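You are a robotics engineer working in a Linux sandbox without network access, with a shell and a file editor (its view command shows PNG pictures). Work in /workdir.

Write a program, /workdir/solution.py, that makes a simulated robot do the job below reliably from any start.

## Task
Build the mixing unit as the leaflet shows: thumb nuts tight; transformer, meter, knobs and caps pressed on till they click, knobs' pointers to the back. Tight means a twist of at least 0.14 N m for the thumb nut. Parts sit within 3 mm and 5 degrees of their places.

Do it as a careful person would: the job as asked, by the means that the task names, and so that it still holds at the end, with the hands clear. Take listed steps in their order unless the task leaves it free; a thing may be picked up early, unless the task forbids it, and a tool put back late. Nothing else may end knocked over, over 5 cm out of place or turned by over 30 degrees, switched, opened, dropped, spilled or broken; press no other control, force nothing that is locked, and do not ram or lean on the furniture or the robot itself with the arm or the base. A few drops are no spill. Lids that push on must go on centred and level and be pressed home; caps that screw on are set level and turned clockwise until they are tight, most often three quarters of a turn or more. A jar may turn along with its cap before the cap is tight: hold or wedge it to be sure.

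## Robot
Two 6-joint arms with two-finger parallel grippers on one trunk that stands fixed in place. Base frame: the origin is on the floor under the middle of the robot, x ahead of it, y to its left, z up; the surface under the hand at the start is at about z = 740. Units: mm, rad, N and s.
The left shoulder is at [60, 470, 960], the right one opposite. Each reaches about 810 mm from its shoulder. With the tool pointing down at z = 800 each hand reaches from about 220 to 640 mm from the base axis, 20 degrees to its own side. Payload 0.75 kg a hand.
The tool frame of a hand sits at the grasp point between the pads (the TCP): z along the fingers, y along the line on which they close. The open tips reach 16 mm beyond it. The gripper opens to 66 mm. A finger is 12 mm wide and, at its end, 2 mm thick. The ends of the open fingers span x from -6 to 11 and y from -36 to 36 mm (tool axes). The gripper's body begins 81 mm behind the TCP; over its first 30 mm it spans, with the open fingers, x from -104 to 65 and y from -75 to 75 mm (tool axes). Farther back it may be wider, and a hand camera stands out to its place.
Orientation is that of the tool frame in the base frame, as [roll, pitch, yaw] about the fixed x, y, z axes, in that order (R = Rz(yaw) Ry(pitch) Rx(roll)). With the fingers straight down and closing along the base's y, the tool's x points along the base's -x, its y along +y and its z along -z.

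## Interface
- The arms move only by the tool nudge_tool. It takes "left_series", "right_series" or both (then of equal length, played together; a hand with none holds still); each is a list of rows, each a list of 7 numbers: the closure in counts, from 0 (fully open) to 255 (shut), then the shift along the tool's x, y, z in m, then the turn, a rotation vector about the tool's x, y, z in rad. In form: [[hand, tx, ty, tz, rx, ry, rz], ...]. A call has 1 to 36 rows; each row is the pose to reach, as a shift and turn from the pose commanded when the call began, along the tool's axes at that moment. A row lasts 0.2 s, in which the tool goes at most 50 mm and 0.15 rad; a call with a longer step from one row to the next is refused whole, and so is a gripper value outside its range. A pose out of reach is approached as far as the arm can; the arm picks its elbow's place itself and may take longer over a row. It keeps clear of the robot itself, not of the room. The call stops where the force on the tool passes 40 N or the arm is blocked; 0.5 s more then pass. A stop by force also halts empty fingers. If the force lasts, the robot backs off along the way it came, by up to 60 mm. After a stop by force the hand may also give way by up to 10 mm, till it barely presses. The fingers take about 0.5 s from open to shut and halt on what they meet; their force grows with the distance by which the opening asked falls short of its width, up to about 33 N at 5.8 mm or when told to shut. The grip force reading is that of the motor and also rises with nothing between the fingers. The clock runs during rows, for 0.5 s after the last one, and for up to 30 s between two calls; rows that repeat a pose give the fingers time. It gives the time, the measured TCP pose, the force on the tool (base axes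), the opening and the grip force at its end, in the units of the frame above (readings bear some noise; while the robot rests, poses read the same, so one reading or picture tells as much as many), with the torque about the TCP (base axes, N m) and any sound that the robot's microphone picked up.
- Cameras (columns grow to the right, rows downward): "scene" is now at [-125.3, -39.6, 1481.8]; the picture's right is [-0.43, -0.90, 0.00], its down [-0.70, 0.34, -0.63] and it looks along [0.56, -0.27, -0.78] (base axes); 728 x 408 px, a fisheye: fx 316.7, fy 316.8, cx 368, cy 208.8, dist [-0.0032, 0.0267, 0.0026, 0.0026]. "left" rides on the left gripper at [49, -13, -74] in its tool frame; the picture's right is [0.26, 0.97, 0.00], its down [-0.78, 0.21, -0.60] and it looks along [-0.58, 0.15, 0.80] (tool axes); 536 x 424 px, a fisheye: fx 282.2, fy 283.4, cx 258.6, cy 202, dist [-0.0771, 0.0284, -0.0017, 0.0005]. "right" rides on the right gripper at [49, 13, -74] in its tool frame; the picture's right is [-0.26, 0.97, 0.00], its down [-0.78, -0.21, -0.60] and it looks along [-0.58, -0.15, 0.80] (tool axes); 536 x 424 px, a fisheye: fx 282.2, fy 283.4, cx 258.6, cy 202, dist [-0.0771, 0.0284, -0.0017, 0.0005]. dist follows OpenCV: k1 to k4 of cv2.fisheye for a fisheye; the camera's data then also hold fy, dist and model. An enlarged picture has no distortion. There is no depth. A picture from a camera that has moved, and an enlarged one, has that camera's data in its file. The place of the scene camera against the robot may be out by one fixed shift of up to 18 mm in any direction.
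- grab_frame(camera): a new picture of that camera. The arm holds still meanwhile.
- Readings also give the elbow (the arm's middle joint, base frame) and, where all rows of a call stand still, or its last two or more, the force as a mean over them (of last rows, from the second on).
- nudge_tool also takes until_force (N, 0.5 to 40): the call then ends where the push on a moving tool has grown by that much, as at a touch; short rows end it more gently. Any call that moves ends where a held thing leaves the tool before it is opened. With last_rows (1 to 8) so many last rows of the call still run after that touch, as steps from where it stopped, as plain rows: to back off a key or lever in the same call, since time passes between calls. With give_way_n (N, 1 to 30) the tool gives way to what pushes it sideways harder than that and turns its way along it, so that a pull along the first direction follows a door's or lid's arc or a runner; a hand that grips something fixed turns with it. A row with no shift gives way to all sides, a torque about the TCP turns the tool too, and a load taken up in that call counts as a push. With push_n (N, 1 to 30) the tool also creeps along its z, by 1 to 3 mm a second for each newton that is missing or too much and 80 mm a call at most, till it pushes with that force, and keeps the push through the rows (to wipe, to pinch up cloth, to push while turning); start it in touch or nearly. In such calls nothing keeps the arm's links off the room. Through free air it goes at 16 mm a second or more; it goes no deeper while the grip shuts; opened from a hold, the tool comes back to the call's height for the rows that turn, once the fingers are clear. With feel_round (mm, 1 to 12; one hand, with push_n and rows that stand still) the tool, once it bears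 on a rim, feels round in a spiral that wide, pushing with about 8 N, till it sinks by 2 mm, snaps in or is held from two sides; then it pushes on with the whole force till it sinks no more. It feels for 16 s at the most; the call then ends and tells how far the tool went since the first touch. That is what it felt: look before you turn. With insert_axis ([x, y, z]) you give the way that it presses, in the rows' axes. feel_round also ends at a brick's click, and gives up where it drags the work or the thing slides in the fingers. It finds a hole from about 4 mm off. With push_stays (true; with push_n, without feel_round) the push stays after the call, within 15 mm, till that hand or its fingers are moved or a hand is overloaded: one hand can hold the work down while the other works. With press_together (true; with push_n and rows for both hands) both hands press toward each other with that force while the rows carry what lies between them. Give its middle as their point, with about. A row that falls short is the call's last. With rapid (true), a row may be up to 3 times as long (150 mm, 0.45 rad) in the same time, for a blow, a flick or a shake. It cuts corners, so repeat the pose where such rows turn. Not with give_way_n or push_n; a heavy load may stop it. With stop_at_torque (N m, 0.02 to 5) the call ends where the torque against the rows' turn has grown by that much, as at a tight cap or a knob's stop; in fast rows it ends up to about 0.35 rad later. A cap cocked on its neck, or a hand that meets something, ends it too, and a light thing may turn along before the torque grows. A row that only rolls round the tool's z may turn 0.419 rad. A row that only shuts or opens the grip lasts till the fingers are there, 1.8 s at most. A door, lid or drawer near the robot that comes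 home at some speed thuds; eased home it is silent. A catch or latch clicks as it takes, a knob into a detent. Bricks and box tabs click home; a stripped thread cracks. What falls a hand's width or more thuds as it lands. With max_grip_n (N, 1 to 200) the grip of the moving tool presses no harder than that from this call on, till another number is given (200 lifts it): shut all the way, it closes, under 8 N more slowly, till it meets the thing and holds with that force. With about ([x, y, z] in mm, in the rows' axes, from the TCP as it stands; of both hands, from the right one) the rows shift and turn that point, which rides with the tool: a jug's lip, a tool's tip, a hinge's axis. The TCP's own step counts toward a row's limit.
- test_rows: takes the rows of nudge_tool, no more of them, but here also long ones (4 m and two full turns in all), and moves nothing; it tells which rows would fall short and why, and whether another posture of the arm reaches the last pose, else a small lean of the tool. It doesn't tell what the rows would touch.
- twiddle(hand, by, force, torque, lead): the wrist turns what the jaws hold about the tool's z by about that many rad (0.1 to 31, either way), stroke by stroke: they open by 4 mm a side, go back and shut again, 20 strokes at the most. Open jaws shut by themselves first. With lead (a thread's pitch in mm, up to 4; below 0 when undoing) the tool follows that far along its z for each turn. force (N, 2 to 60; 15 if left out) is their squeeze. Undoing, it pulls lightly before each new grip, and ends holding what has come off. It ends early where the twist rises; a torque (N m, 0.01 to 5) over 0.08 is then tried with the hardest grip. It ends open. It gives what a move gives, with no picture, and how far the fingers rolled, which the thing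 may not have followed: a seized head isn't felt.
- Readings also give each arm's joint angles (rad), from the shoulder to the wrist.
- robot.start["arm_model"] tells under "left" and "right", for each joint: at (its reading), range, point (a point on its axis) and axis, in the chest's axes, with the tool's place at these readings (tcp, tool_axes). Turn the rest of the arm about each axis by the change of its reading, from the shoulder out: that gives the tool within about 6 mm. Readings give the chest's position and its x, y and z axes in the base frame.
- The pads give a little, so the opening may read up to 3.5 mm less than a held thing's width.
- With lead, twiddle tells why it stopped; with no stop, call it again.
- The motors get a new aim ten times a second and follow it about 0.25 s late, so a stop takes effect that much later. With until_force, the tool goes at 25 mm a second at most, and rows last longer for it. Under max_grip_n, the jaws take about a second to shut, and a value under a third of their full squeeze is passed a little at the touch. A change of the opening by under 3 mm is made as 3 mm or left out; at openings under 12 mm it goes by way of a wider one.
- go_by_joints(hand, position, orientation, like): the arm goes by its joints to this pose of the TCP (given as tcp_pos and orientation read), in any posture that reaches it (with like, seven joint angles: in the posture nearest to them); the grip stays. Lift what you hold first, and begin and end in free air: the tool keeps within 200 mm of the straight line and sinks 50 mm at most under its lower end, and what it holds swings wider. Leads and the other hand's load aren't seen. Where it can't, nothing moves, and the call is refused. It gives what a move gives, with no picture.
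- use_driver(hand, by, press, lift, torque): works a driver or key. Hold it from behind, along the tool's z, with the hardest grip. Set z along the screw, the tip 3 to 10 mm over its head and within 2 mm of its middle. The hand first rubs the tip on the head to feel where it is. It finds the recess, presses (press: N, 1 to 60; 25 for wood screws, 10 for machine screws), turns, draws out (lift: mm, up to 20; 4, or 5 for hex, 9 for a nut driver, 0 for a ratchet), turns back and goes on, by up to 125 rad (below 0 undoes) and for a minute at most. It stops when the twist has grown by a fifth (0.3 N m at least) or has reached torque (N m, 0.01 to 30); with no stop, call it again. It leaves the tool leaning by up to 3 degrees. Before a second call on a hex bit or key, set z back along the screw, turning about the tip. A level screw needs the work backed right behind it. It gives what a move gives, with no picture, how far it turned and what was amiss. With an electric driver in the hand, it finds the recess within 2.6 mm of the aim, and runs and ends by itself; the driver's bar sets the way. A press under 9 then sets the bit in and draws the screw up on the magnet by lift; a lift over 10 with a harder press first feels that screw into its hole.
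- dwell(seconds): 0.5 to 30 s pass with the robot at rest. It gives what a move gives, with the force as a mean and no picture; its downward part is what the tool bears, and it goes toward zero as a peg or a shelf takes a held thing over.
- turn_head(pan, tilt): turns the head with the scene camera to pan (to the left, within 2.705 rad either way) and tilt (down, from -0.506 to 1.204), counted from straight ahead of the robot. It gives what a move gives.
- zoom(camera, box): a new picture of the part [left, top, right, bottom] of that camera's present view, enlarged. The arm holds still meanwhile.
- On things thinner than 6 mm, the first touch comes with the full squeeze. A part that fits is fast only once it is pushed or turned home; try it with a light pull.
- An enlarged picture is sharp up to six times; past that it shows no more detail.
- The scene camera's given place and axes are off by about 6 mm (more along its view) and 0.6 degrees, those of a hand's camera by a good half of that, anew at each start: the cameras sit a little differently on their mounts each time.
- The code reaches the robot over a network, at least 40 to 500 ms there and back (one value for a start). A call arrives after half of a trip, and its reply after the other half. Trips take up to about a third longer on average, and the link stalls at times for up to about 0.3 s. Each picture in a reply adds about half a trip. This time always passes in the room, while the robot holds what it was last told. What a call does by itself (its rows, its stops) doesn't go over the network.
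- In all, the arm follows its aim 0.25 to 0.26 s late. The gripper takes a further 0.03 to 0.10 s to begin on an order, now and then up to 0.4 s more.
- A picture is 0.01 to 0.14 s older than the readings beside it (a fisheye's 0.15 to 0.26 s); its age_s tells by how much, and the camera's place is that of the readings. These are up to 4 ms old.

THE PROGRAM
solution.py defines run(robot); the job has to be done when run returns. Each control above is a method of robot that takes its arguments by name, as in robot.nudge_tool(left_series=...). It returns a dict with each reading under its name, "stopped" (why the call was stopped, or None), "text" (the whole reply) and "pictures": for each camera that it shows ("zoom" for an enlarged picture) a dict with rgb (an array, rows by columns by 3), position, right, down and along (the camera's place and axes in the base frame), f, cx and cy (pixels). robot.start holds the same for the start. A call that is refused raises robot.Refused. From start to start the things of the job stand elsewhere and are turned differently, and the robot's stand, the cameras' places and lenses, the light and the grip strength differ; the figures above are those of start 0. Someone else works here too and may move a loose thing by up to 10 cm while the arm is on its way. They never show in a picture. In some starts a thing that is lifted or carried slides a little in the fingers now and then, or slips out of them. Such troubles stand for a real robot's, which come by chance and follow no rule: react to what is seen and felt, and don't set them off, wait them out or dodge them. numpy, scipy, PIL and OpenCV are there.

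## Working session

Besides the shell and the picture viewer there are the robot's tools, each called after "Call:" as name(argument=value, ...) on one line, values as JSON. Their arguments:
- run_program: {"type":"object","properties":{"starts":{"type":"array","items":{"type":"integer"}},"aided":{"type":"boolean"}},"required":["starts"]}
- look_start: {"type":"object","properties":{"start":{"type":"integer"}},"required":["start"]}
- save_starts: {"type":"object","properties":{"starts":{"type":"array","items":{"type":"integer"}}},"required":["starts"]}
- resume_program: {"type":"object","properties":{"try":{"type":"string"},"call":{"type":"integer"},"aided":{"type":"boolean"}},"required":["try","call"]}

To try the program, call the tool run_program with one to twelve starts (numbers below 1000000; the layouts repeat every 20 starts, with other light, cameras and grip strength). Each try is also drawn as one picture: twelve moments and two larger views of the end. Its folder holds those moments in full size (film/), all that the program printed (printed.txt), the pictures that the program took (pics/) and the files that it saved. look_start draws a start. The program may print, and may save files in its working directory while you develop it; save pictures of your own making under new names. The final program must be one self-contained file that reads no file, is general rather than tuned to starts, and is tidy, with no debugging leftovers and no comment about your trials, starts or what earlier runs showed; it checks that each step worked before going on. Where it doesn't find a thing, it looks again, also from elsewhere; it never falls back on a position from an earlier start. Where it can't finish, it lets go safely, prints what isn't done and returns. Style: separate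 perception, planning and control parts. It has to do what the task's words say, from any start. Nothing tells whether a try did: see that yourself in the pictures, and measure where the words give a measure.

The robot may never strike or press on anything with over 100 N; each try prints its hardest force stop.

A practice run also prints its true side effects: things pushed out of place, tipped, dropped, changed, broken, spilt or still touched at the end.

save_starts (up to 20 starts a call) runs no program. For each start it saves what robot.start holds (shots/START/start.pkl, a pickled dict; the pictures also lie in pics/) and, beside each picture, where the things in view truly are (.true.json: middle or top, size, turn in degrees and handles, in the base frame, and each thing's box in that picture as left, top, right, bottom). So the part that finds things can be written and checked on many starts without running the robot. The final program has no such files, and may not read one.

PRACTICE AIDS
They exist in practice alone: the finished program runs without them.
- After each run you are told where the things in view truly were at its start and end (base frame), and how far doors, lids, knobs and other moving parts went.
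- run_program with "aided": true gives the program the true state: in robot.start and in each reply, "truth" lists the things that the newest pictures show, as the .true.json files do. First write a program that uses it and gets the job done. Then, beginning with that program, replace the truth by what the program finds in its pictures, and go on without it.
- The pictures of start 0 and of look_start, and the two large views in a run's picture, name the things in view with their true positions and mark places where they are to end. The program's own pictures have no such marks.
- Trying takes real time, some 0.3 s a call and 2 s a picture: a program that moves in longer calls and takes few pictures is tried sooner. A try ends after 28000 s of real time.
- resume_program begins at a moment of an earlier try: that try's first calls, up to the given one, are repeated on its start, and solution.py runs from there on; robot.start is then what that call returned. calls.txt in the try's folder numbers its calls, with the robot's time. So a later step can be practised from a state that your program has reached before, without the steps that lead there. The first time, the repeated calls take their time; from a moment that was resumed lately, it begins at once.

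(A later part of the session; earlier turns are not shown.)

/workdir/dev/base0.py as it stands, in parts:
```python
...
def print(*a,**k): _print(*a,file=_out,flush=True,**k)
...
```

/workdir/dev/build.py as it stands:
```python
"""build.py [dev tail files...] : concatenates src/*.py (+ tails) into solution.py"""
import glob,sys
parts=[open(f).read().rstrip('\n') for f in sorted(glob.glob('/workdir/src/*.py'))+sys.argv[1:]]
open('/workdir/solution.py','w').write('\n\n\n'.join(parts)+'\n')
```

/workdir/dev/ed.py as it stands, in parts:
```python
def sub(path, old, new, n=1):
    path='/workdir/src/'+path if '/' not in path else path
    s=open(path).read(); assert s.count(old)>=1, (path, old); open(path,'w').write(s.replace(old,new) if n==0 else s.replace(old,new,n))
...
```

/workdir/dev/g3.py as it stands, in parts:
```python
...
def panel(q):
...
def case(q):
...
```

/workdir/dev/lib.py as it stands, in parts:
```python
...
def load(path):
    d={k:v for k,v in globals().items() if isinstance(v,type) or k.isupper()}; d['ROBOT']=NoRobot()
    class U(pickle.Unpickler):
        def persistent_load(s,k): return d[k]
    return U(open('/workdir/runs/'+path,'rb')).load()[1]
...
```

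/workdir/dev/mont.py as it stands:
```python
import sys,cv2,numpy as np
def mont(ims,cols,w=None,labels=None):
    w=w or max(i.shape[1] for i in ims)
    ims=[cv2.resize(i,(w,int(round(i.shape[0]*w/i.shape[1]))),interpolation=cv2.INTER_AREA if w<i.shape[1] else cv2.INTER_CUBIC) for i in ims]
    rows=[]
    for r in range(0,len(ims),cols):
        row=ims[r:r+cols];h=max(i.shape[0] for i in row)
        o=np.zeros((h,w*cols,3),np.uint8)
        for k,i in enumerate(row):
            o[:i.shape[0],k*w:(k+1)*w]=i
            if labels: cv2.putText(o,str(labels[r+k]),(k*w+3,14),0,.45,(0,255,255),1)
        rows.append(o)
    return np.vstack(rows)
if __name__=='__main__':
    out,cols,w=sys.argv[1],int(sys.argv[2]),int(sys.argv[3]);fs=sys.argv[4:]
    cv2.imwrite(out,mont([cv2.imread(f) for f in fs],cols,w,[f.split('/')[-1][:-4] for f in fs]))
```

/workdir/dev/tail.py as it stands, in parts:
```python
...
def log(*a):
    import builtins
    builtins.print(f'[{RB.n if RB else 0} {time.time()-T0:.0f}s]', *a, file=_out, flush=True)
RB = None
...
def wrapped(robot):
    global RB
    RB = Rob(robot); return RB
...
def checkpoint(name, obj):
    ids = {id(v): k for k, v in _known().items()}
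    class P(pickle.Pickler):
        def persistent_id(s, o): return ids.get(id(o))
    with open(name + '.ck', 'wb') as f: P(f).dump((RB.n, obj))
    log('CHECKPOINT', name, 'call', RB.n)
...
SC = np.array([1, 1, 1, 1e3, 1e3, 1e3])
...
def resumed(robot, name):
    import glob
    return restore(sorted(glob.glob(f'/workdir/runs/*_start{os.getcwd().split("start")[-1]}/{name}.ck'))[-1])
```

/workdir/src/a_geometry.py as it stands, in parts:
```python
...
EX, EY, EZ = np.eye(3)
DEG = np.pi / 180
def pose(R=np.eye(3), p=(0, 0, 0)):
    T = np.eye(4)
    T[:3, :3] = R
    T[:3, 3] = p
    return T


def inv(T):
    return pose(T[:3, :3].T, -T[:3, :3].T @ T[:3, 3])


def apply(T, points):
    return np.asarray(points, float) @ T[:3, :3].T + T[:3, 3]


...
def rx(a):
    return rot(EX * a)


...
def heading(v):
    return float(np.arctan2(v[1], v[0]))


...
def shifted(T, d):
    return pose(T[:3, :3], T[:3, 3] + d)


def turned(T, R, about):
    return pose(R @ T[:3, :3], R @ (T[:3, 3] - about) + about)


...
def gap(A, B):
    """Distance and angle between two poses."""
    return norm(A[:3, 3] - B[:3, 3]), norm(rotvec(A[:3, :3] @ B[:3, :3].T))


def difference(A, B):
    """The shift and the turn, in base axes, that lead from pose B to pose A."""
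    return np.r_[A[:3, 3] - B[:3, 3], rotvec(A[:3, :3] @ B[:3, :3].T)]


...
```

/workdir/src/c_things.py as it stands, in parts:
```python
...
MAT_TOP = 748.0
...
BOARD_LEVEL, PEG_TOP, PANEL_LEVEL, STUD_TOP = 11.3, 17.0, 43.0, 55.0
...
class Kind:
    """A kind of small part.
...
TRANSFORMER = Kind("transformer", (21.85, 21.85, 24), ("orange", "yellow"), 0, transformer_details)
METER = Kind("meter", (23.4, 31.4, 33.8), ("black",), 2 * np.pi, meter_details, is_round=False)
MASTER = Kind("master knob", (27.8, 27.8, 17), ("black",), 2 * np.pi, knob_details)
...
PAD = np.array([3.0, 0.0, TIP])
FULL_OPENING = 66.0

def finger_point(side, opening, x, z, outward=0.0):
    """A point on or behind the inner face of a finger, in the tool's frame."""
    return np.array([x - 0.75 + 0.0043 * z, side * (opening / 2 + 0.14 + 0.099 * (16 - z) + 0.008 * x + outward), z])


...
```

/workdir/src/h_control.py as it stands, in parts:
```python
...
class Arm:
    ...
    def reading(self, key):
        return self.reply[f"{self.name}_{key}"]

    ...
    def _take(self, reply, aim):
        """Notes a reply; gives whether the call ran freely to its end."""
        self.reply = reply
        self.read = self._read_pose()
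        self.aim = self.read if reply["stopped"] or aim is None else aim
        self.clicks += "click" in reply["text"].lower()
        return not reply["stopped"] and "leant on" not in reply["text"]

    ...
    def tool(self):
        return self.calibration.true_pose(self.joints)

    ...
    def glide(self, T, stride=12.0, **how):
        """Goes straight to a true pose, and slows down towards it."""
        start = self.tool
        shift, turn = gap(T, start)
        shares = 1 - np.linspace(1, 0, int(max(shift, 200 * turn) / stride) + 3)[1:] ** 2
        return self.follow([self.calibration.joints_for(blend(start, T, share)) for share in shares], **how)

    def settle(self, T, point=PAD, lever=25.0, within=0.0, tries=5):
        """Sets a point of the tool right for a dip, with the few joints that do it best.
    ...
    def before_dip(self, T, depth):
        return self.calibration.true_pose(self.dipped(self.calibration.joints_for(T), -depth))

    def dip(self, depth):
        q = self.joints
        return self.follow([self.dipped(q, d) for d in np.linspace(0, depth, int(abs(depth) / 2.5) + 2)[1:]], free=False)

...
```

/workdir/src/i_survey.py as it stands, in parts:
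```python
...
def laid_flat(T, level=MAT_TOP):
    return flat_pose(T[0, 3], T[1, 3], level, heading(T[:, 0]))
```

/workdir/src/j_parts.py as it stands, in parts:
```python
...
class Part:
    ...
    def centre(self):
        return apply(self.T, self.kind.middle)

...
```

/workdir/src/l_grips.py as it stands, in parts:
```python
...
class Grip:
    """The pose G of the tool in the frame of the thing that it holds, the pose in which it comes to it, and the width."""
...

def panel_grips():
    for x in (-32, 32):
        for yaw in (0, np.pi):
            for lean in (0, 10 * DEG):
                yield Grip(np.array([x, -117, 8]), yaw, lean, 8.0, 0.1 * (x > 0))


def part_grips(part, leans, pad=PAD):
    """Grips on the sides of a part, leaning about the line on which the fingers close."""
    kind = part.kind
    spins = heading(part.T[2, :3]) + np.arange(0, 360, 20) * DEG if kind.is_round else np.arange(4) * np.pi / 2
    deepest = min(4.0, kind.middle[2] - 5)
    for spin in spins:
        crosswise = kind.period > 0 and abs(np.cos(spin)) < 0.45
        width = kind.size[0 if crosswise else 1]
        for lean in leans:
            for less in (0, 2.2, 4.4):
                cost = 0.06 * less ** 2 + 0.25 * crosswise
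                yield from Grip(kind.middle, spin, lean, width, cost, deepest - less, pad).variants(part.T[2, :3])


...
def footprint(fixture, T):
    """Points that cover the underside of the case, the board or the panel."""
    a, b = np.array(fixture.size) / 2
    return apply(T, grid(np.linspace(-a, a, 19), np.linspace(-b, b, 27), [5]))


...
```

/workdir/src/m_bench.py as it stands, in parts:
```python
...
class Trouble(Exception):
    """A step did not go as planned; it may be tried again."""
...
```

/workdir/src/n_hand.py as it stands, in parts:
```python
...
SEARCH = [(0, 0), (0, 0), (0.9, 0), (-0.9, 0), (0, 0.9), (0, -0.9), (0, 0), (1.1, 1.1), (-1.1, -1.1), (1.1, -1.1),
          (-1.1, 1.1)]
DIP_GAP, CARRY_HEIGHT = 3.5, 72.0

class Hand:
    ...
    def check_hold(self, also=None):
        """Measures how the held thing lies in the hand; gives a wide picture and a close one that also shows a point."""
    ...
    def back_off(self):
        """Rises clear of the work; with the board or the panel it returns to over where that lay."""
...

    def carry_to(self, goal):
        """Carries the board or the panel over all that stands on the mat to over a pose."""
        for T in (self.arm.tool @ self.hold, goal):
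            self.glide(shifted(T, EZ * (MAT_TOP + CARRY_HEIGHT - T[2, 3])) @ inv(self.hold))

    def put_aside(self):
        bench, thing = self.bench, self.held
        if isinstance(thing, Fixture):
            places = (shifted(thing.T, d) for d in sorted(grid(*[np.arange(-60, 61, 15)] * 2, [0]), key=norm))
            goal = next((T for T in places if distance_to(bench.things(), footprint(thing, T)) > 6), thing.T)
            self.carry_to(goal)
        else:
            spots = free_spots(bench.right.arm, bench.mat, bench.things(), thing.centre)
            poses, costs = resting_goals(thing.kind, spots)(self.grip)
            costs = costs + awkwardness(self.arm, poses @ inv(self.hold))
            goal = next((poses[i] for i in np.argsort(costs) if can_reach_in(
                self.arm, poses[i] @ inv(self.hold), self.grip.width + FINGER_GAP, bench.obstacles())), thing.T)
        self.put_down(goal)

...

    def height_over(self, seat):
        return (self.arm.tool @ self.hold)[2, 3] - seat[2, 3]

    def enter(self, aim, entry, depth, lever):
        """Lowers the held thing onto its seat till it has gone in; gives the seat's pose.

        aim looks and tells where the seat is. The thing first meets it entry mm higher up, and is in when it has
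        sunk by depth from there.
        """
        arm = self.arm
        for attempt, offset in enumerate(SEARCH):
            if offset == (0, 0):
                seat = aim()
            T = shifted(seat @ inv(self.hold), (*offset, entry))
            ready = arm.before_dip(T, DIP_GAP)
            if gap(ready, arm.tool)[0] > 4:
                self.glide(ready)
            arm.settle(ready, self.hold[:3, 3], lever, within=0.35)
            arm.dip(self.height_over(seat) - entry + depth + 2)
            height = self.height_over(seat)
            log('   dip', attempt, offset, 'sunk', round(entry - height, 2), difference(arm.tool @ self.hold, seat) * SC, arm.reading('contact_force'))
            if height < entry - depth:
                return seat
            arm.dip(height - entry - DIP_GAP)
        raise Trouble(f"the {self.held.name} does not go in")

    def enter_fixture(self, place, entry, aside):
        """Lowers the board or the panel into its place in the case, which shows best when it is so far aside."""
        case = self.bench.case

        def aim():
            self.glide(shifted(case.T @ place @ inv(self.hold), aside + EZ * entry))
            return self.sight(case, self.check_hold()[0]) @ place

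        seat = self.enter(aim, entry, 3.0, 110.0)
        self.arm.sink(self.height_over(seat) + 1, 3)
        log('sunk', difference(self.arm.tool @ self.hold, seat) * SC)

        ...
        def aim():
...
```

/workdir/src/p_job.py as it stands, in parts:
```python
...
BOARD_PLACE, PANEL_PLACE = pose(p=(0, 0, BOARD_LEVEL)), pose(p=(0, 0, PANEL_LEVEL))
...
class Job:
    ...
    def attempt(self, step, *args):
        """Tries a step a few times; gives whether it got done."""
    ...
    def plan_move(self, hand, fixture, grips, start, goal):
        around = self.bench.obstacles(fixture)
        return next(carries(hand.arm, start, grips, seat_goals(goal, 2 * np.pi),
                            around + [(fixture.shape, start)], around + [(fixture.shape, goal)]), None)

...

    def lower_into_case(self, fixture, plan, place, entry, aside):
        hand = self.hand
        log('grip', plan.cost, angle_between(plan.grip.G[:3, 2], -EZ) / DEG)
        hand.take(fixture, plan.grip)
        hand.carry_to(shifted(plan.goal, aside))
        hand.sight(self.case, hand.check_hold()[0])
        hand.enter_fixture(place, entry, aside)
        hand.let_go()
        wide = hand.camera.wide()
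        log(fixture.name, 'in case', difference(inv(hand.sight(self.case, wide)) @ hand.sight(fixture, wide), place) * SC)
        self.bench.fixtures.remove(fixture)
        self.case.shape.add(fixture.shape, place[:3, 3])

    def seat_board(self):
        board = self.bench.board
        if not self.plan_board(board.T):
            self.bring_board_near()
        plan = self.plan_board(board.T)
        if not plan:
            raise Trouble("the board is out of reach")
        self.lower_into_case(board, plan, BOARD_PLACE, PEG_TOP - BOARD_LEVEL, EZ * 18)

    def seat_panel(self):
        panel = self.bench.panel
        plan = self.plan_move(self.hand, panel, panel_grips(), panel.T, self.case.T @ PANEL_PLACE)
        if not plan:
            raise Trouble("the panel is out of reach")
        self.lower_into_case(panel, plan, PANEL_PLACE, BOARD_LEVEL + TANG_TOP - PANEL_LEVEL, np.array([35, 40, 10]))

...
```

View /workdir/start0/pics/000_scene.png

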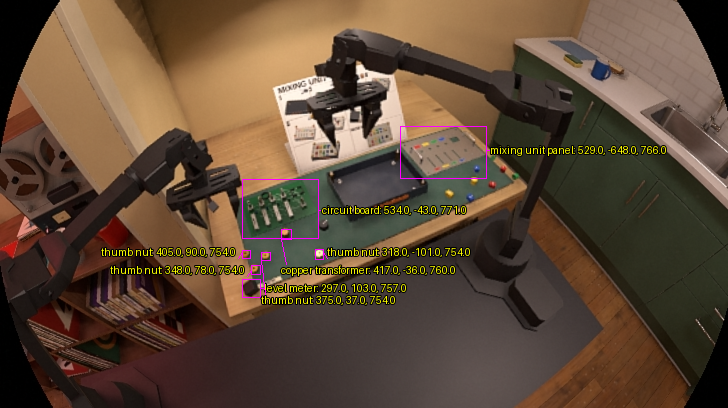

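```bash
cd /workdir; d=runs/021_start106/ov; python3 dev/mont.py /tmp/r34.png 4 400 $d/0194_view.jpg $d/0201_track.jpg $d/0208_hold.jpg $d/0223_view.jpg $d/0228_track.jpg $d/0235_hold.jpg $d/0249_view.jpg $d/0358_view.jpg; sed -n 205,250p runs/021_start106/calls.txt | cut -c1-200; ls runs/021_start106/film
```

```text
205 298.0 s nudge_tool
206 298.0 s grab_frame
207 298.1 s grab_frame
208 298.2 s zoom
209 300.7 s nudge_tool
210 301.8 s go_by_joints
211 303.8 s nudge_tool
212 305.6 s nudge_tool
213 307.0 s nudge_tool
214 309.2 s nudge_tool
215 310.7 s go_by_joints
216 312.5 s nudge_tool
217 312.6 s grab_frame
218 312.7 s grab_frame
219 312.8 s zoom
220 315.1 s go_by_joints
221 315.2 s grab_frame
222 315.3 s grab_frame
223 315.4 s zoom
224 317.4 s go_by_joints
225 318.5 s nudge_tool
226 318.6 s grab_frame
227 318.7 s grab_frame
228 318.8 s zoom
229 320.9 s nudge_tool
230 322.8 s nudge_tool
231 324.2 s nudge_tool
232 326.4 s nudge_tool
233 326.4 s grab_frame
234 326.5 s grab_frame
235 326.6 s zoom
236 330.2 s go_by_joints
237 331.1 s go_by_joints
238 333.3 s nudge_tool
239 335.3 s nudge_tool
240 337.1 s nudge_tool
241 338.5 s nudge_tool
242 340.6 s nudge_tool
243 342.8 s nudge_tool
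244 344.5 s go_by_joints
245 345.4 s go_by_joints
246 346.8 s nudge_tool
247 346.9 s grab_frame
248 347.0 s grab_frame
249 347.1 s zoom
250 349.8 s go_by_joints
00_263s.png
01_278s.png
02_309s.png
03_326s.png
04_344s.png
05_388s.png
06_409s.png
07_458s.png
08_483s.png
09_511s.png
10_568s.png
11_583s.png
```

View /tmp/r34.png

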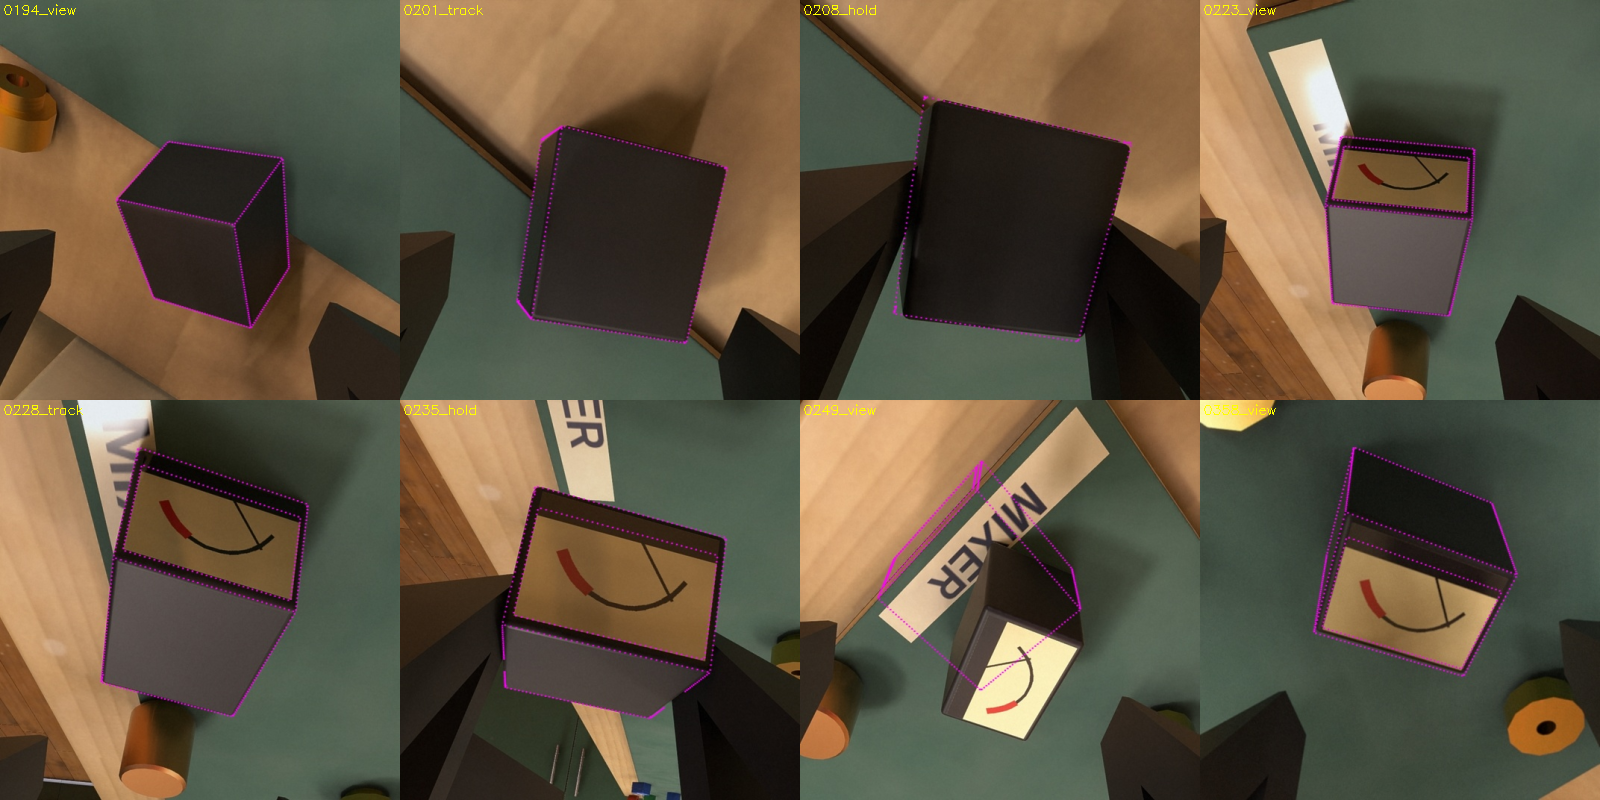

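```bash
cd /workdir; d=runs/021_start106/ov; python3 dev/mont.py /tmp/r35.png 4 400 $d/0276_view.jpg $d/0280_view.jpg $d/0326_view.jpg $d/0329_view.jpg $d/0337_view.jpg $d/0341_view.jpg $d/0345_view.jpg $d/0354_view.jpg; ls runs/021_start106/pics | head -20; ls runs/021_start106/pics | wc -l
```

```text
215_right.json
215_right.png
221_left.json
221_left.png
222_zoom.json
222_zoom.png
226_left.json
226_left.png
227_left.json
227_left.png
228_zoom.json
228_zoom.png
233_left.json
233_left.png
234_left.json
234_left.png
235_zoom.json
235_zoom.png
241_left.json
241_left.png
258
```

View /tmp/r35.png

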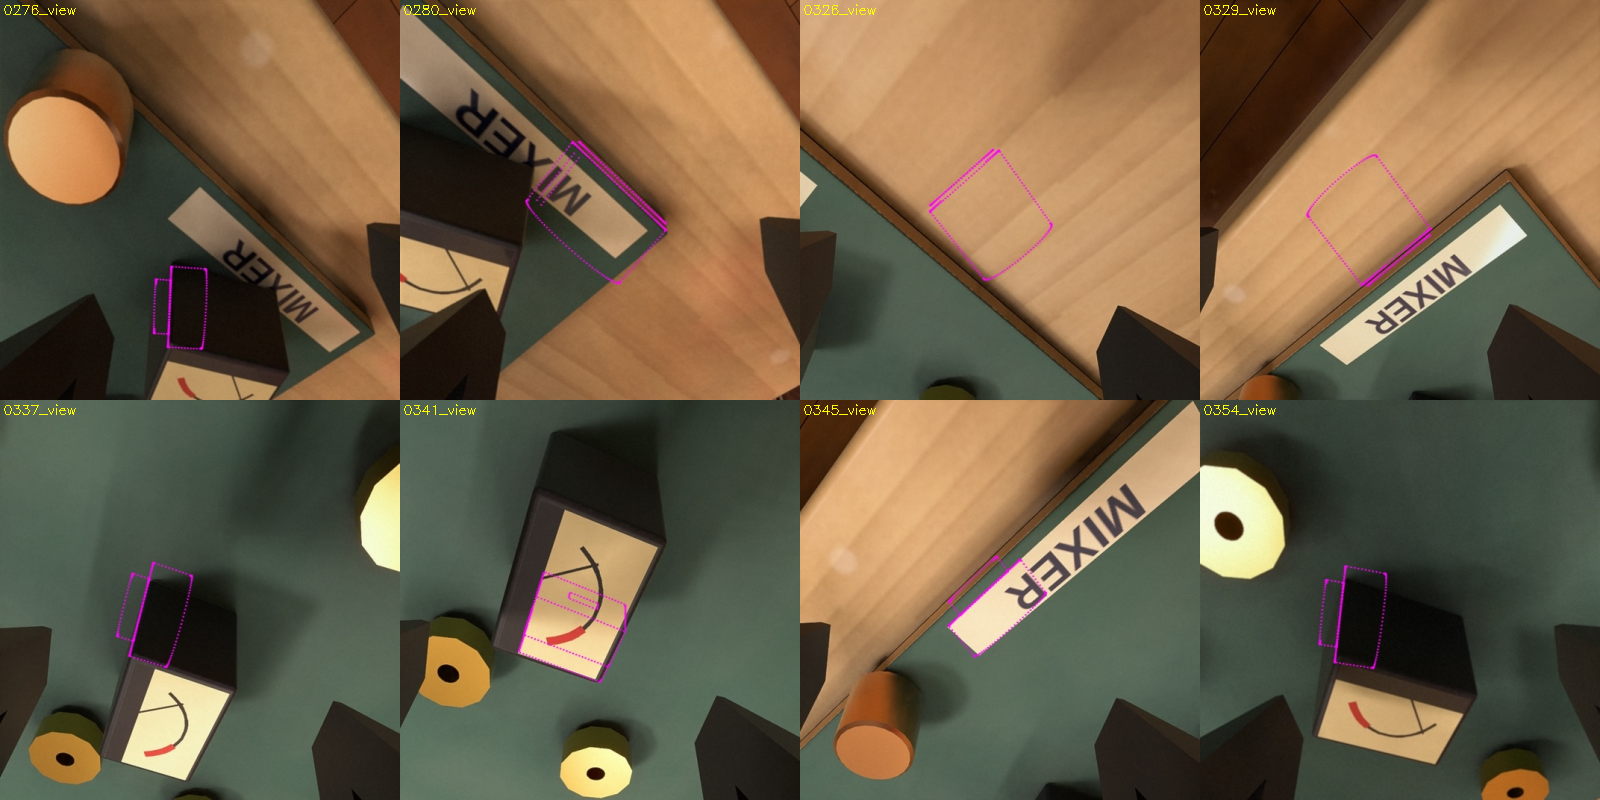

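```bash
cd /workdir; cat > /tmp/ed1.py <<'EOF'
exec(open('/workdir/dev/ed.py').read())
sub('h_control', '''self.clicks += "click" in reply["text"].lower()''', '''self.clicks += any(sound in reply["text"].lower() for sound in ("click", "snap"))''')
sub('c_things', '''METER = Kind("meter", (23.4, 31.4, 33.8), ("black",),''', '''METER = Kind("meter", (23.4, 31.4, 33.8), ("black", "orange", "yellow"),''')
sub('n_hand', '''    def enter_fixture(self, place, entry, aside):''', '''    def enter_fixture(self, place, entry, depth, aside):''')
sub('n_hand', '''self.enter(aim, entry, 3.0, 110.0)''', '''self.enter(aim, entry, depth, 110.0)''')
sub('p_job', '''plan, place, entry, aside):''', '''plan, place, entry, depth, aside):''')
sub('p_job', '''hand.enter_fixture(place, entry, aside)''', '''hand.enter_fixture(place, entry, depth, aside)''')
sub('p_job', '''PEG_TOP - BOARD_LEVEL, EZ * 18)''', '''PEG_TOP - BOARD_LEVEL, 3.0, EZ * 18)''')
sub('p_job', '''- PANEL_LEVEL, np.array([35, 40, 10]))''', '''- PANEL_LEVEL, 7.0, np.array([35, 40, 10]))''')
EOF
cat dev/ed.py; python3 /tmp/ed1.py
cat > /tmp/t1.py <<'EOF'
import sys; sys.path.insert(0,'/workdir/dev')
from lib import *
j=load('021_start106/transformer.ck'); b=j.bench
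for p in b.parts: print(p.name,p.centre.round(),round(p.tilt/DEG),round(p.score,2),round(p.merit),p.inspected)
print(b.case.T[:3,3],heading(b.case.T[:,0])/DEG,b.panel.T[:3,3],heading(b.panel.T[:,0])/DEG, b.mat[:3,3])
pl=j.plan_move(j.hand,b.panel,panel_grips(),b.panel.T,b.case.T@PANEL_PLACE); print(pl.cost,pl.grip.G)
EOF
python3 /tmp/t1.py; tail -30 runs/021_start106/printed.txt
```

```text
def sub(path, old, new, n=1):
    path='/workdir/src/'+path if '/' not in path else path
    s=open(path).read(); assert s.count(old)>=1, (path, old); open(path,'w').write(s.replace(old,new) if n==0 else s.replace(old,new,n))
def between(path, a, b, new):
    path='/workdir/src/'+path if '/' not in path else path
    s=open(path).read(); i=s.index(a); j=len(s) if b is None else s.index(b,i+1); open(path,'w').write(s[:i]+new+s[j:])
red fader cap [ 383. -656.  756.] 0 0.86 121 False
blue gain knob [ 345. -602.  756.] 0 0.86 110 False
green gain knob [ 307. -674.  757.] 0 0.87 59 False
blue fader cap [ 299. -541.  756.] 2 0.9 140 False
yellow gain knob [ 394. -531.  757.] 0 0.85 109 False
master knob [ 392. -175.  757.] 1 0.92 191 False
thumb nut [389.  53. 757.] 0 0.86 78 False
thumb nut [379. -56. 757.] 0 0.89 81 False
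thumb nut [431. -53. 756.] 0 0.87 79 False
thumb nut [517. 105. 751.] 90 0.78 56 False
yellow fader cap [ 410. -775.  755.] 0 0.76 101 False
green fader cap [ 391. -726.  754.] 1 0.92 133 True
green fader cap [603. -85. 759.] 88 0.66 28 False
thumb nut [328.  55. 759.] 84 0.68 48 False
thumb nut [331. 192. 750.] 90 0.8 49 False
red gain knob [ 277. -789.  748.] 86 0.86 90 True
thumb nut [323.  36. 759.] 90 0.59 25 True
master knob [299.  70. 761.] 109 0.65 47 True
transformer [278.  62. 753.] 65 0.59 34 True
thumb nut [250.  20. 751.] 86 0.77 43 False
yellow fader cap [394. -26. 756.] 85 0.65 33 True
thumb nut [299.  35. 760.] 72 0.79 52 True
[ 473.89 -386.37  748.  ] 2.163767614829236 [ 534.2  -647.54  747.98] -0.23187557998378294 [ 464.62 -346.63  748.  ]
0.011216926091692097 [[  -1.     0.     0.   -29. ]
 [   0.     1.     0.  -117. ]
 [   0.     0.    -1.    25.5]
 [   0.     0.     0.     1. ]]Traceback (most recent call last):
  File "/tmp/ed1.py", line 2, in <module>
    sub('h_control', '''self.clicks += "click" in reply["text"].lower()''', '''self.clicks += any(sound in reply["text"].lower() for sound in ("click", "snap"))''')
    ~~~^^^^^^^^^^^^^^^^^^^^^^^^^^^^^^^^^^^^^^^^^^^^^^^^^^^^^^^^^^^^^^^^^^^^^^^^^^^^^^^^^^^^^^^^^^^^^^^^^^^^^^^^^^^^^^^^^^^^^^^^^^^^^^^^^^^^^^^^^^^^^^^^^^^^^^^^^^^^^
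  File "<string>", line 3, in sub
FileNotFoundError: [Errno 2] No such file or directory: '/workdir/src/h_control'
```

```bash
cd /workdir; cat > dev/ed.py <<'EOF'
def _path(p): return p if '/' in p else '/workdir/src/'+p+('' if p.endswith('.py') else '.py')
def sub(path, old, new, n=1):
    path=_path(path)
    s=open(path).read(); assert s.count(old)>=1, (path, old); open(path,'w').write(s.replace(old,new) if n==0 else s.replace(old,new,n))
def between(path, a, b, new):
    path=_path(path)
    s=open(path).read(); i=s.index(a); j=len(s) if b is None else s.index(b,i+1); open(path,'w').write(s[:i]+new+s[j:])
EOF
python3 /tmp/ed1.py
cat > dev/e14.py <<'EOF'
TRIES = 2
def run(robot):
    robot = wrapped(robot); j = resumed(robot, 'transformer'); j.troubled = False; b = j.bench
    b.parts = b.parts[:12] + [b.parts[15]]; b.doubts = []
    try:
        b.right.back_off()
        assert j.attempt(j.seat_panel); checkpoint('panel', j)
        log([(t['name'], t['centre'], t['foot_top_z'], t['yaw'], t['tilt']) for t in RB.lasttruth])
    except Exception:
        log(traceback.format_exc())
EOF
python3 dev/build.py dev/tail.py dev/e14.py
```

```text
(no output)
```

Call:
resume_program(try="021_start106", call=450, aided=true)

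```text
start 106: the program ran to its end; ended at 660 s after 31 calls; force stops 0; side effects: none; picture: runs/022_start106/film.png
truly, at the start (base frame, mm): circuit board middle [534.0, -43.0, 771.0], turned -90.0 degrees; mixing unit panel middle [529.0, -648.0, 766.0], turned -90.0 degrees; copper transformer middle [296.0, -14.0, 760.0], turned 95.0 degrees; level meter middle [445.0, 99.0, 758.0], turned -153.0 degrees; gain knob middle [270.0, -790.0, 750.0], turned 113.0 degrees; fader cap middle [379.0, -658.0, 755.0], turned -107.0 degrees; thumb nut middle [424.0, -54.0, 754.0], turned 115.0 degrees; gain knob middle [389.0, -533.0, 756.0], turned -98.0 degrees; fader cap middle [404.0, -776.0, 755.0], turned 10.0 degrees; thumb nut middle [510.0, 103.0, 750.0], turned 178.0 degrees; gain knob middle [303.0, -677.0, 756.0], turned 69.0 degrees; fader cap middle [384.0, -727.0, 755.0], turned -124.0 degrees; thumb nut middle [372.0, -57.0, 754.0], turned -65.0 degrees; gain knob middle [340.0, -604.0, 756.0], turned -128.0 degrees; fader cap middle [294.0, -544.0, 755.0], turned 129.0 degrees; thumb nut middle [381.0, 52.0, 754.0], turned 46.0 degrees
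truly, at the end (base frame, mm): circuit board middle [523.0, -316.0, 783.0], turned -37.0 degrees; mixing unit panel middle [565.0, -661.0, 766.0], turned -126.0 degrees; copper transformer middle [537.0, -254.0, 774.0], turned 86.0 degrees; level meter middle [599.0, -338.0, 779.0], turned -37.0 degrees; fader cap middle [379.0, -658.0, 755.0], turned -107.0 degrees; thumb nut middle [424.0, -54.0, 754.0], turned 115.0 degrees; fader cap middle [404.0, -776.0, 755.0], turned 10.0 degrees; thumb nut middle [510.0, 103.0, 750.0], turned 178.0 degrees; gain knob middle [303.0, -677.0, 756.0], turned 69.0 degrees; fader cap middle [384.0, -727.0, 755.0], turned -124.0 degrees; thumb nut middle [372.0, -57.0, 754.0], turned -65.0 degrees; gain knob middle [340.0, -604.0, 756.0], turned -128.0 degrees; fader cap middle [294.0, -544.0, 755.0], turned 129.0 degrees; thumb nut middle [381.0, 52.0, 754.0], turned 46.0 degrees; master knob middle [386.0, -176.0, 756.0], turned 62.0 degrees; kit board middle [469.0, -563.0, 604.0], turned -90.0 degrees
truly, parts that move: teal mailer front wall turns from 90 (shut) to 0 (open) degrees: 0 at the start, 0 to 0 on the way, 0 at the end
Trouble: the panel is not in the hand as it should be.
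Trouble: the panel is not where it was.
```

```bash
cd /workdir; cut -c1-260 $(ls -d runs/*/ | tail -1)out.txt | grep -v settle
```

```text
[451 166s] grip 0.011216926091692097 0.00011459665254114654
[456 169s]     sight panel 0.96 394 [ 0.96 -1.28 -0.16  2.21  3.1   7.49]
[458 170s]     at grip [-0.52 -0.21  1.66 -0.98 -0.41  5.02]
[461 173s]     hold 0.97 [ -0.12  -0.61   0.03  92.55  79.21 -17.39] 8.1
[464 185s]     hold 0.27 [ -0.69   1.13   1.32 -19.86  51.58 -63.76] 7.8
[464 185s] TROUBLE the panel is not in the hand as it should be
[471 226s]    refound case 0.78 [ 56.35  70.33  -0.05   0.04   0.07 887.31]
[471 248s] parts [('red fader cap', [383.0, -656.0, 756.0], 0), ('blue gain knob', [345.0, -602.0, 756.0], 0), ('green gain knob', [307.0, -674.0, 757.0], 0), ('blue fader cap', [299.0, -541.0, 756.0], 2), ('yellow gain knob', [394.0, -531.0, 757.0], 0), ('mas
[476 265s]     put [  0.25  -1.6    3.27   3.47   2.05 -16.06]
[478 266s] grip 0.19767120527386206 10.000000000649868
[481 268s]     sight panel 0.16 388 [ -2.17  -6.73  -1.62 -18.13  -1.56 -25.88]
[481 268s]     sight panel 0.16 319 [ 14.06  24.42   4.34  16.64  -0.53 -19.77]
[481 268s] TROUBLE the panel is not where it was
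[481 268s] Traceback (most recent call last):
  File "solution.py", line 2476, in run
    assert j.attempt(j.seat_panel); checkpoint('panel', j)
           ~~~~~~~~~^^^^^^^^^^^^^^
AssertionError
```

View /workdir/runs/022_start106/film.png

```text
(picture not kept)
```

```bash
cd /workdir; d=runs/022_start106/ov; ls $d; python3 dev/mont.py /tmp/r36.png 3 536 $d/0456_sight.jpg $d/0461_hold.jpg $d/0464_hold.jpg
```

```text
0456_sight.jpg
0461_hold.jpg
0464_hold.jpg
0481_sight.jpg
```

View /tmp/r36.png

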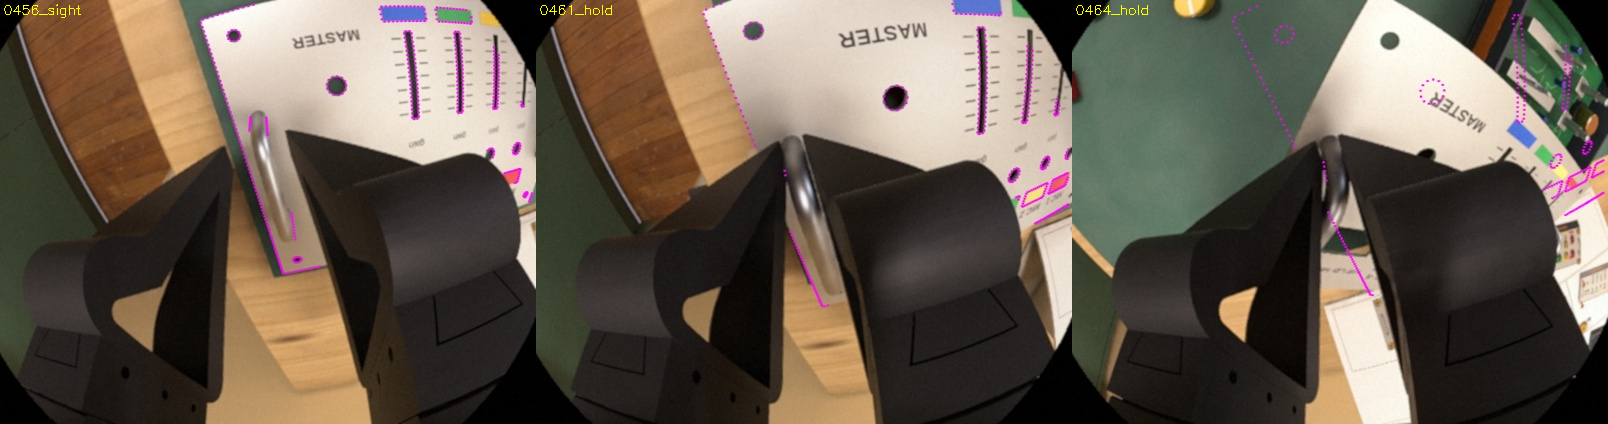

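```bash
cd /workdir; cat > /tmp/ed1.py <<'EOF'
exec(open('/workdir/dev/ed.py').read())
between('l_grips', 'def panel_grips', 'def part_grips', '''def panel_grips():
    """Grips on a leg of the right handle, rolled so that the leg leans flat against the finger that bears the panel."""
    for x in (-32, 32):
        for yaw in (0, np.pi):
            for lean in (0, 10 * DEG):
                grip = Grip(np.array([x, -117, 8]), yaw, lean, 8.0, 0.1 * (x > 0))
                grip.G = grip.coming = turned(grip.G, rx(TAPER), apply(grip.G, PAD))
                yield grip


''')
sub('c_things', 'FULL_OPENING = 66.0', 'FULL_OPENING, TAPER = 66.0, 0.099')
sub('c_things', '0.14 + 0.099 * (16 - z)', '0.14 + TAPER * (16 - z)')
sub('n_hand', 'DIP_GAP, CARRY_HEIGHT = 3.5, 72.0', 'DIP_GAP, CARRY_HEIGHT = 3.5, 76.0')
between('n_hand', '    def carry_to', '    def put_aside', '''    def carry_to(self, goal):
        """Levels the board or the panel, and carries it over all that stands on the mat to over a pose."""
        for _ in range(4):
            hold = self.hold
            self.glide(laid_flat(self.arm.tool @ hold, MAT_TOP + CARRY_HEIGHT) @ inv(hold))
            self.check_hold()
            if gap(hold, self.hold)[1] < 0.03:
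                break
        self.glide(laid_flat(goal, MAT_TOP + CARRY_HEIGHT) @ inv(self.hold))

''')
between('n_hand', '    def height_over', '    def enter_fixture', '''    def height_over(self, seat):
        """How far the held thing, or the highest corner of the board or the panel, is over its seat."""
        T = self.arm.tool @ self.hold
        return (footprint(self.held, T)[:, 2].max() - 5 if isinstance(self.held, Fixture) else T[2, 3]) - seat[2, 3]

    def enter(self, aim, entry, depth, lever):
        """Lowers the held thing onto its seat till it has gone in; gives the seat's pose.

        aim looks and tells where the seat is. The thing first meets it entry mm higher up, and is in when it has
        sunk by depth from there.
        """
        arm, sways = self.arm, isinstance(self.held, Fixture)
        for attempt, offset in enumerate(SEARCH):
            if offset == (0, 0) or sways:
                seat = aim()
            T = shifted(seat @ inv(self.hold), (*offset, entry))
            ready = arm.before_dip(T, DIP_GAP)
            if gap(ready, arm.tool)[0] > 4:
                self.glide(ready)
            arm.settle(ready, self.hold[:3, 3], lever, within=0.35)
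            arm.dip(self.height_over(seat) - entry + depth + 2)
            if sways:
                self.check_hold()
            height = self.height_over(seat)
            log('   dip', attempt, offset, 'sunk', round(entry - height, 2), difference(arm.tool @ self.hold, seat) * SC, arm.reading('contact_force'))
            if height < entry - depth:
                return seat
            arm.dip(arm.tool[2, 3] - ready[2, 3])
        raise Trouble(f"the {self.held.name} does not go in")

''')
EOF
python3 /tmp/ed1.py; python3 dev/build.py dev/tail.py dev/e14.py
```

```text
(no output)
```

Call:
resume_program(try="021_start106", call=450, aided=true)

```text
start 106: the program ran to its end; ended at 635 s after 34 calls; force stops 0; side effects: mx panel is still touched; picture: runs/023_start106/film.png
truly, at the start (base frame, mm): circuit board middle [534.0, -43.0, 771.0], turned -90.0 degrees; mixing unit panel middle [529.0, -648.0, 766.0], turned -90.0 degrees; copper transformer middle [296.0, -14.0, 760.0], turned 95.0 degrees; level meter middle [445.0, 99.0, 758.0], turned -153.0 degrees; gain knob middle [270.0, -790.0, 750.0], turned 113.0 degrees; fader cap middle [379.0, -658.0, 755.0], turned -107.0 degrees; thumb nut middle [424.0, -54.0, 754.0], turned 115.0 degrees; gain knob middle [389.0, -533.0, 756.0], turned -98.0 degrees; fader cap middle [404.0, -776.0, 755.0], turned 10.0 degrees; thumb nut middle [510.0, 103.0, 750.0], turned 178.0 degrees; gain knob middle [303.0, -677.0, 756.0], turned 69.0 degrees; fader cap middle [384.0, -727.0, 755.0], turned -124.0 degrees; thumb nut middle [372.0, -57.0, 754.0], turned -65.0 degrees; gain knob middle [340.0, -604.0, 756.0], turned -128.0 degrees; fader cap middle [294.0, -544.0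, 755.0], turned 129.0 degrees; thumb nut middle [381.0, 52.0, 754.0], turned 46.0 degrees
truly, at the end (base frame, mm): circuit board middle [475.0, -390.0, 783.0], turned -84.0 degrees; mixing unit panel middle [539.0, -363.0, 822.0], turned -110.0 degrees; copper transformer middle [530.0, -358.0, 774.0], turned 39.0 degrees; level meter middle [510.0, -461.0, 779.0], turned -84.0 degrees; fader cap middle [379.0, -658.0, 755.0], turned -107.0 degrees; thumb nut middle [424.0, -54.0, 754.0], turned 115.0 degrees; gain knob middle [390.0, -536.0, 756.0], turned -105.0 degrees; fader cap middle [404.0, -776.0, 755.0], turned 10.0 degrees; thumb nut middle [510.0, 103.0, 750.0], turned 178.0 degrees; gain knob middle [303.0, -677.0, 756.0], turned 69.0 degrees; fader cap middle [384.0, -727.0, 755.0], turned -124.0 degrees; thumb nut middle [372.0, -57.0, 754.0], turned -65.0 degrees; gain knob middle [340.0, -604.0, 756.0], turned -128.0 degrees; fader cap middle [294.0, -544.0, 755.0], turned 129.0 degrees; thumb nut middle [381.0, 52.0, 754.0], turned 46.0 degrees; master knob middle [386.0, -176.0, 756.0], turned 62.0 degrees
Trouble: the panel is not in the hand as it should be.
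Trouble: the panel is not in the hand as it should be.
```

```bash
cd /workdir; cut -c1-260 $(ls -d runs/*/ | tail -1)out.txt | grep -v settle
```

```text
[451 1s] grip 0.0832197923379289 5.672282172948948
[456 4s]     sight panel 0.97 464 [ 1.18 -1.22 -0.25  2.93  2.74  7.4 ]
[458 5s]     at grip [-0.24  0.84 -0.95  5.52  1.55  0.78]
[461 9s]     hold 0.93 [ 0.3  -0.59 -0.34 21.01 26.87 -8.63] 8.3
[463 11s]     hold 0.96 [-0.03 -0.06  0.18 -1.09  1.13  0.01] 8.3
[465 15s]     hold 0.97 [ 0.03 -0.01 -0.31  2.39  1.19 -0.04] 8.3
[465 15s]     sight case 0.9 188 [ 0.16  0.19  1.87 -6.69  3.23 -1.43]
[467 17s]     hold 0.96 [ 0.01 -0.02  0.04 -0.28  0.85  0.51] 8.3
[467 17s]     sight case 0.87 184 [ 0.2   0.04  1.33 -5.28  6.51 -1.59]
[472 22s]     hold 0.96 [ 0.02  0.08 -0.07 -5.66 20.24  2.46] 8.3
[472 22s]    dip 0 (0, 0) sunk 1.67 [-0.92  0.56  9.44 12.04 34.25 -3.86] [1.9, 0.1, -3.2]
[475 25s]     hold 0.97 [ 0.05 -0.07  0.08  5.72 10.03 -1.49] 8.3
[475 26s]     sight case 0.88 184 [ 0.64  0.11  1.67 -5.04  4.22 -1.26]
[479 29s]     hold 0.93 [  0.05   0.25  -0.16 -34.15  30.61  17.19] 7.8
[479 29s]    dip 1 (0, 0) sunk -5.06 [ -0.35   1.15  11.52  38.27  50.54 -12.52] [0.3, -0.3, -0.9]
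[482 36s]     hold 0.35 [ -2.77  -0.81  -0.47  16.54 -39.45   6.62] 7.6
[482 36s] TROUBLE the panel is not in the hand as it should be
[484 38s]     hold 0.32 [ 4.19  0.8  -0.73 42.28 -5.52  4.48] 7.6
[484 38s] TROUBLE the panel is not in the hand as it should be
[484 38s] Traceback (most recent call last):
  File "solution.py", line 2488, in run
    assert j.attempt(j.seat_panel); checkpoint('panel', j)
           ~~~~~~~~~^^^^^^^^^^^^^^
AssertionError
```

```bash
cd /workdir; d=runs/023_start106/ov; ls $d; python3 dev/mont.py /tmp/r37.png 3 536 $d/0463_hold.jpg $d/0467_sight.jpg $d/0472_hold.jpg $d/0475_sight.jpg $d/0479_hold.jpg $d/0482_hold.jpg; grep settle runs/023_start106/out.txt; grep -n -i "panel" /workdir/shots/6/pics/*scene.true.json | head; python3 -c "
import json,glob
for f in glob.glob('/workdir/shots/6/*/*scene.true.json')+glob.glob('/workdir/shots/6/*scene.true.json'):
    d=json.load(open(f)); print([t for t in (d if isinstance(d,list) else d.get('things',[])) if 'panel' in t['name']])
"
```

```text
0456_sight.jpg
0461_hold.jpg
0463_hold.jpg
0465_hold.jpg
0465_sight.jpg
0467_hold.jpg
0467_sight.jpg
0472_hold.jpg
0475_hold.jpg
0475_sight.jpg
0479_hold.jpg
0482_hold.jpg
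0484_hold.jpg
[458 5s]       settle [-0.06 -0.62  0.33 -0.07 -0.02 -0.02] [ 0.   -1.85  0.   -2.7   0.    0.  ]
[468 18s]       settle [-0.83  1.07  0.14 -0.01 -0.12  0.93] [  0.     0.     0.     5.03   0.   -11.14]
[469 18s]       settle [ 0.61 -0.39 -0.23 -0.32  0.05 -0.1 ] [ 0.    0.    0.   -2.48  0.    4.7 ]
[470 19s]       settle [ 0.27 -0.06 -0.13 -0.2  -0.01  0.14] [0. 0. 0. 0. 0. 0.]
[476 27s]       settle [-1.13  0.25  0.37  0.05  0.04 -0.07] [ 0.   -2.87  0.    0.    4.78  0.  ]
[477 27s]       settle [ 0.13 -0.22 -0.16 -0.06 -0.07 -0.21] [0. 0. 0. 0. 0. 0.]
1:{"time_s": 0.0, "things": [{"name": "circuit board", "centre": [534.0, -43.0, 771.0], "size": [210.0, 150.0, 47.0], "yaw": -90.0, "tilt": 0, "foot_top_z": [748.0, 795.0], "box": [260, 63, 340, 118]}, {"name": "mixing unit panel", "centre": [529.0, -648.0, 766.0], "size": [260.0, 180.0, 38.0], "yaw": -90.0, "tilt": 0, "foot_top_z": [748.0, 785.0], "handles": [[529.0, -531.0, 780.0], [529.0, -765.0, 780.0]], "box": [429, 26, 519, 82]}, {"name": "copper transformer", "centre": [296.0, -14.0, 760.0], "size": [22.0, 22.0, 24.0], "yaw": 95.0, "tilt": 0, "foot_top_z": [748.0, 772.0], "box": [303, 145, 313, 158]}, {"name": "level meter", "centre": [445.0, 99.0, 758.0], "size": [32.0, 24.0, 34.0], "yaw": -153.0, "tilt": 107, "foot_top_z": [740.0, 777.0], "box": [248, 113, 267, 131]}, {"name": "gain knob", "centre": [270.0, -790.0, 750.0], "size": [20.0, 20.0, 17.0], "yaw": 113.0, "tilt": 86, "foot_top_z": [736.0, 763.0]}, {"name": "fader cap", "centre": [379.0, -658.0, 755.0], "size": [15.0, 22.0, 15.0], "yaw": -107.0, "tilt": 0, "foot_top_z": [748.0, 763.0], "box": [496, 76, 504, 84]}, {"name": "thumb nut", "centre": [424.0, -54.0, 754.0], "size": [22.0, 22.0, 13.0], "yaw": 115.0, "tilt": 0, "foot_top_z": [748.0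, 761.0], "box": [307, 107, 315, 116]}, {"name": "gain knob", "centre": [389.0, -533.0, 756.0], "size": [20.0, 20.0, 17.0], "yaw": -98.0, "tilt": 0, "foot_top_z": [748.0, 765.0], "box": [462, 79, 470, 88]}, {"name": "fader cap", "centre": [404.0, -776.0, 755.0], "size": [15.0, 22.0, 15.0], "yaw": 10.0, "tilt": 0, "foot_top_z": [748.0, 763.0], "box": [517, 67, 527, 75]}, {"name": "thumb nut", "centre": [510.0, 103.0, 750.0], "size": [22.0, 22.0, 13.0], "yaw": 178.0, "tilt": 90, "foot_top_z": [736.0, 765.0]}, {"name": "gain knob", "centre": [303.0, -677.0, 756.0], "size": [20.0, 20.0, 17.0], "yaw": 69.0, "tilt": 0, "foot_top_z": [748.0, 765.0], "box": [512, 92, 521, 101]}, {"name": "fader cap", "centre": [384.0, -727.0, 755.0], "size": [15.0, 22.0, 15.0], "yaw": -124.0, "tilt": 0, "foot_top_z": [748.0, 763.0], "box": [511, 72, 518, 81]}, {"name": "thumb nut", "centre": [372.0, -57.0, 754.0], "size": [22.0, 22.0, 13.0], "yaw": -65.0, "tilt": 0, "foot_top_z": [748.0, 761.0], "box": [312, 121, 320, 129]}, {"name": "gain knob", "centre": [340.0, -604.0, 756.0], "size": [20.0, 20.0, 17.0], "yaw": -128.0, "tilt": 0, "foot_top_z": [748.0, 765.0], "box": [488, 87, 497, 96]}, {"name": "fader cap", "centre": [294.0, -544.0, 755.0], "size": [15.0, 22.0, 15.0], "yaw": 129.0, "tilt": 0, "foot_top_z": [748.0, 763.0], "box": [480, 101, 489, 111]}, {"name": "thumb nut", "centre": [381.0, 52.0, 754.0], "size": [22.0, 22.0, 13.0], "yaw": 46.0, "tilt": 0, "foot_top_z": [748.0, 761.0], "box": [274, 130, 282, 139]}]}
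[{'name': 'mixing unit panel', 'centre': [529.0, -648.0, 766.0], 'size': [260.0, 180.0, 38.0], 'yaw': -90.0, 'tilt': 0, 'foot_top_z': [748.0, 785.0], 'handles': [[529.0, -531.0, 780.0], [529.0, -765.0, 780.0]], 'box': [429, 26, 519, 82]}]
```

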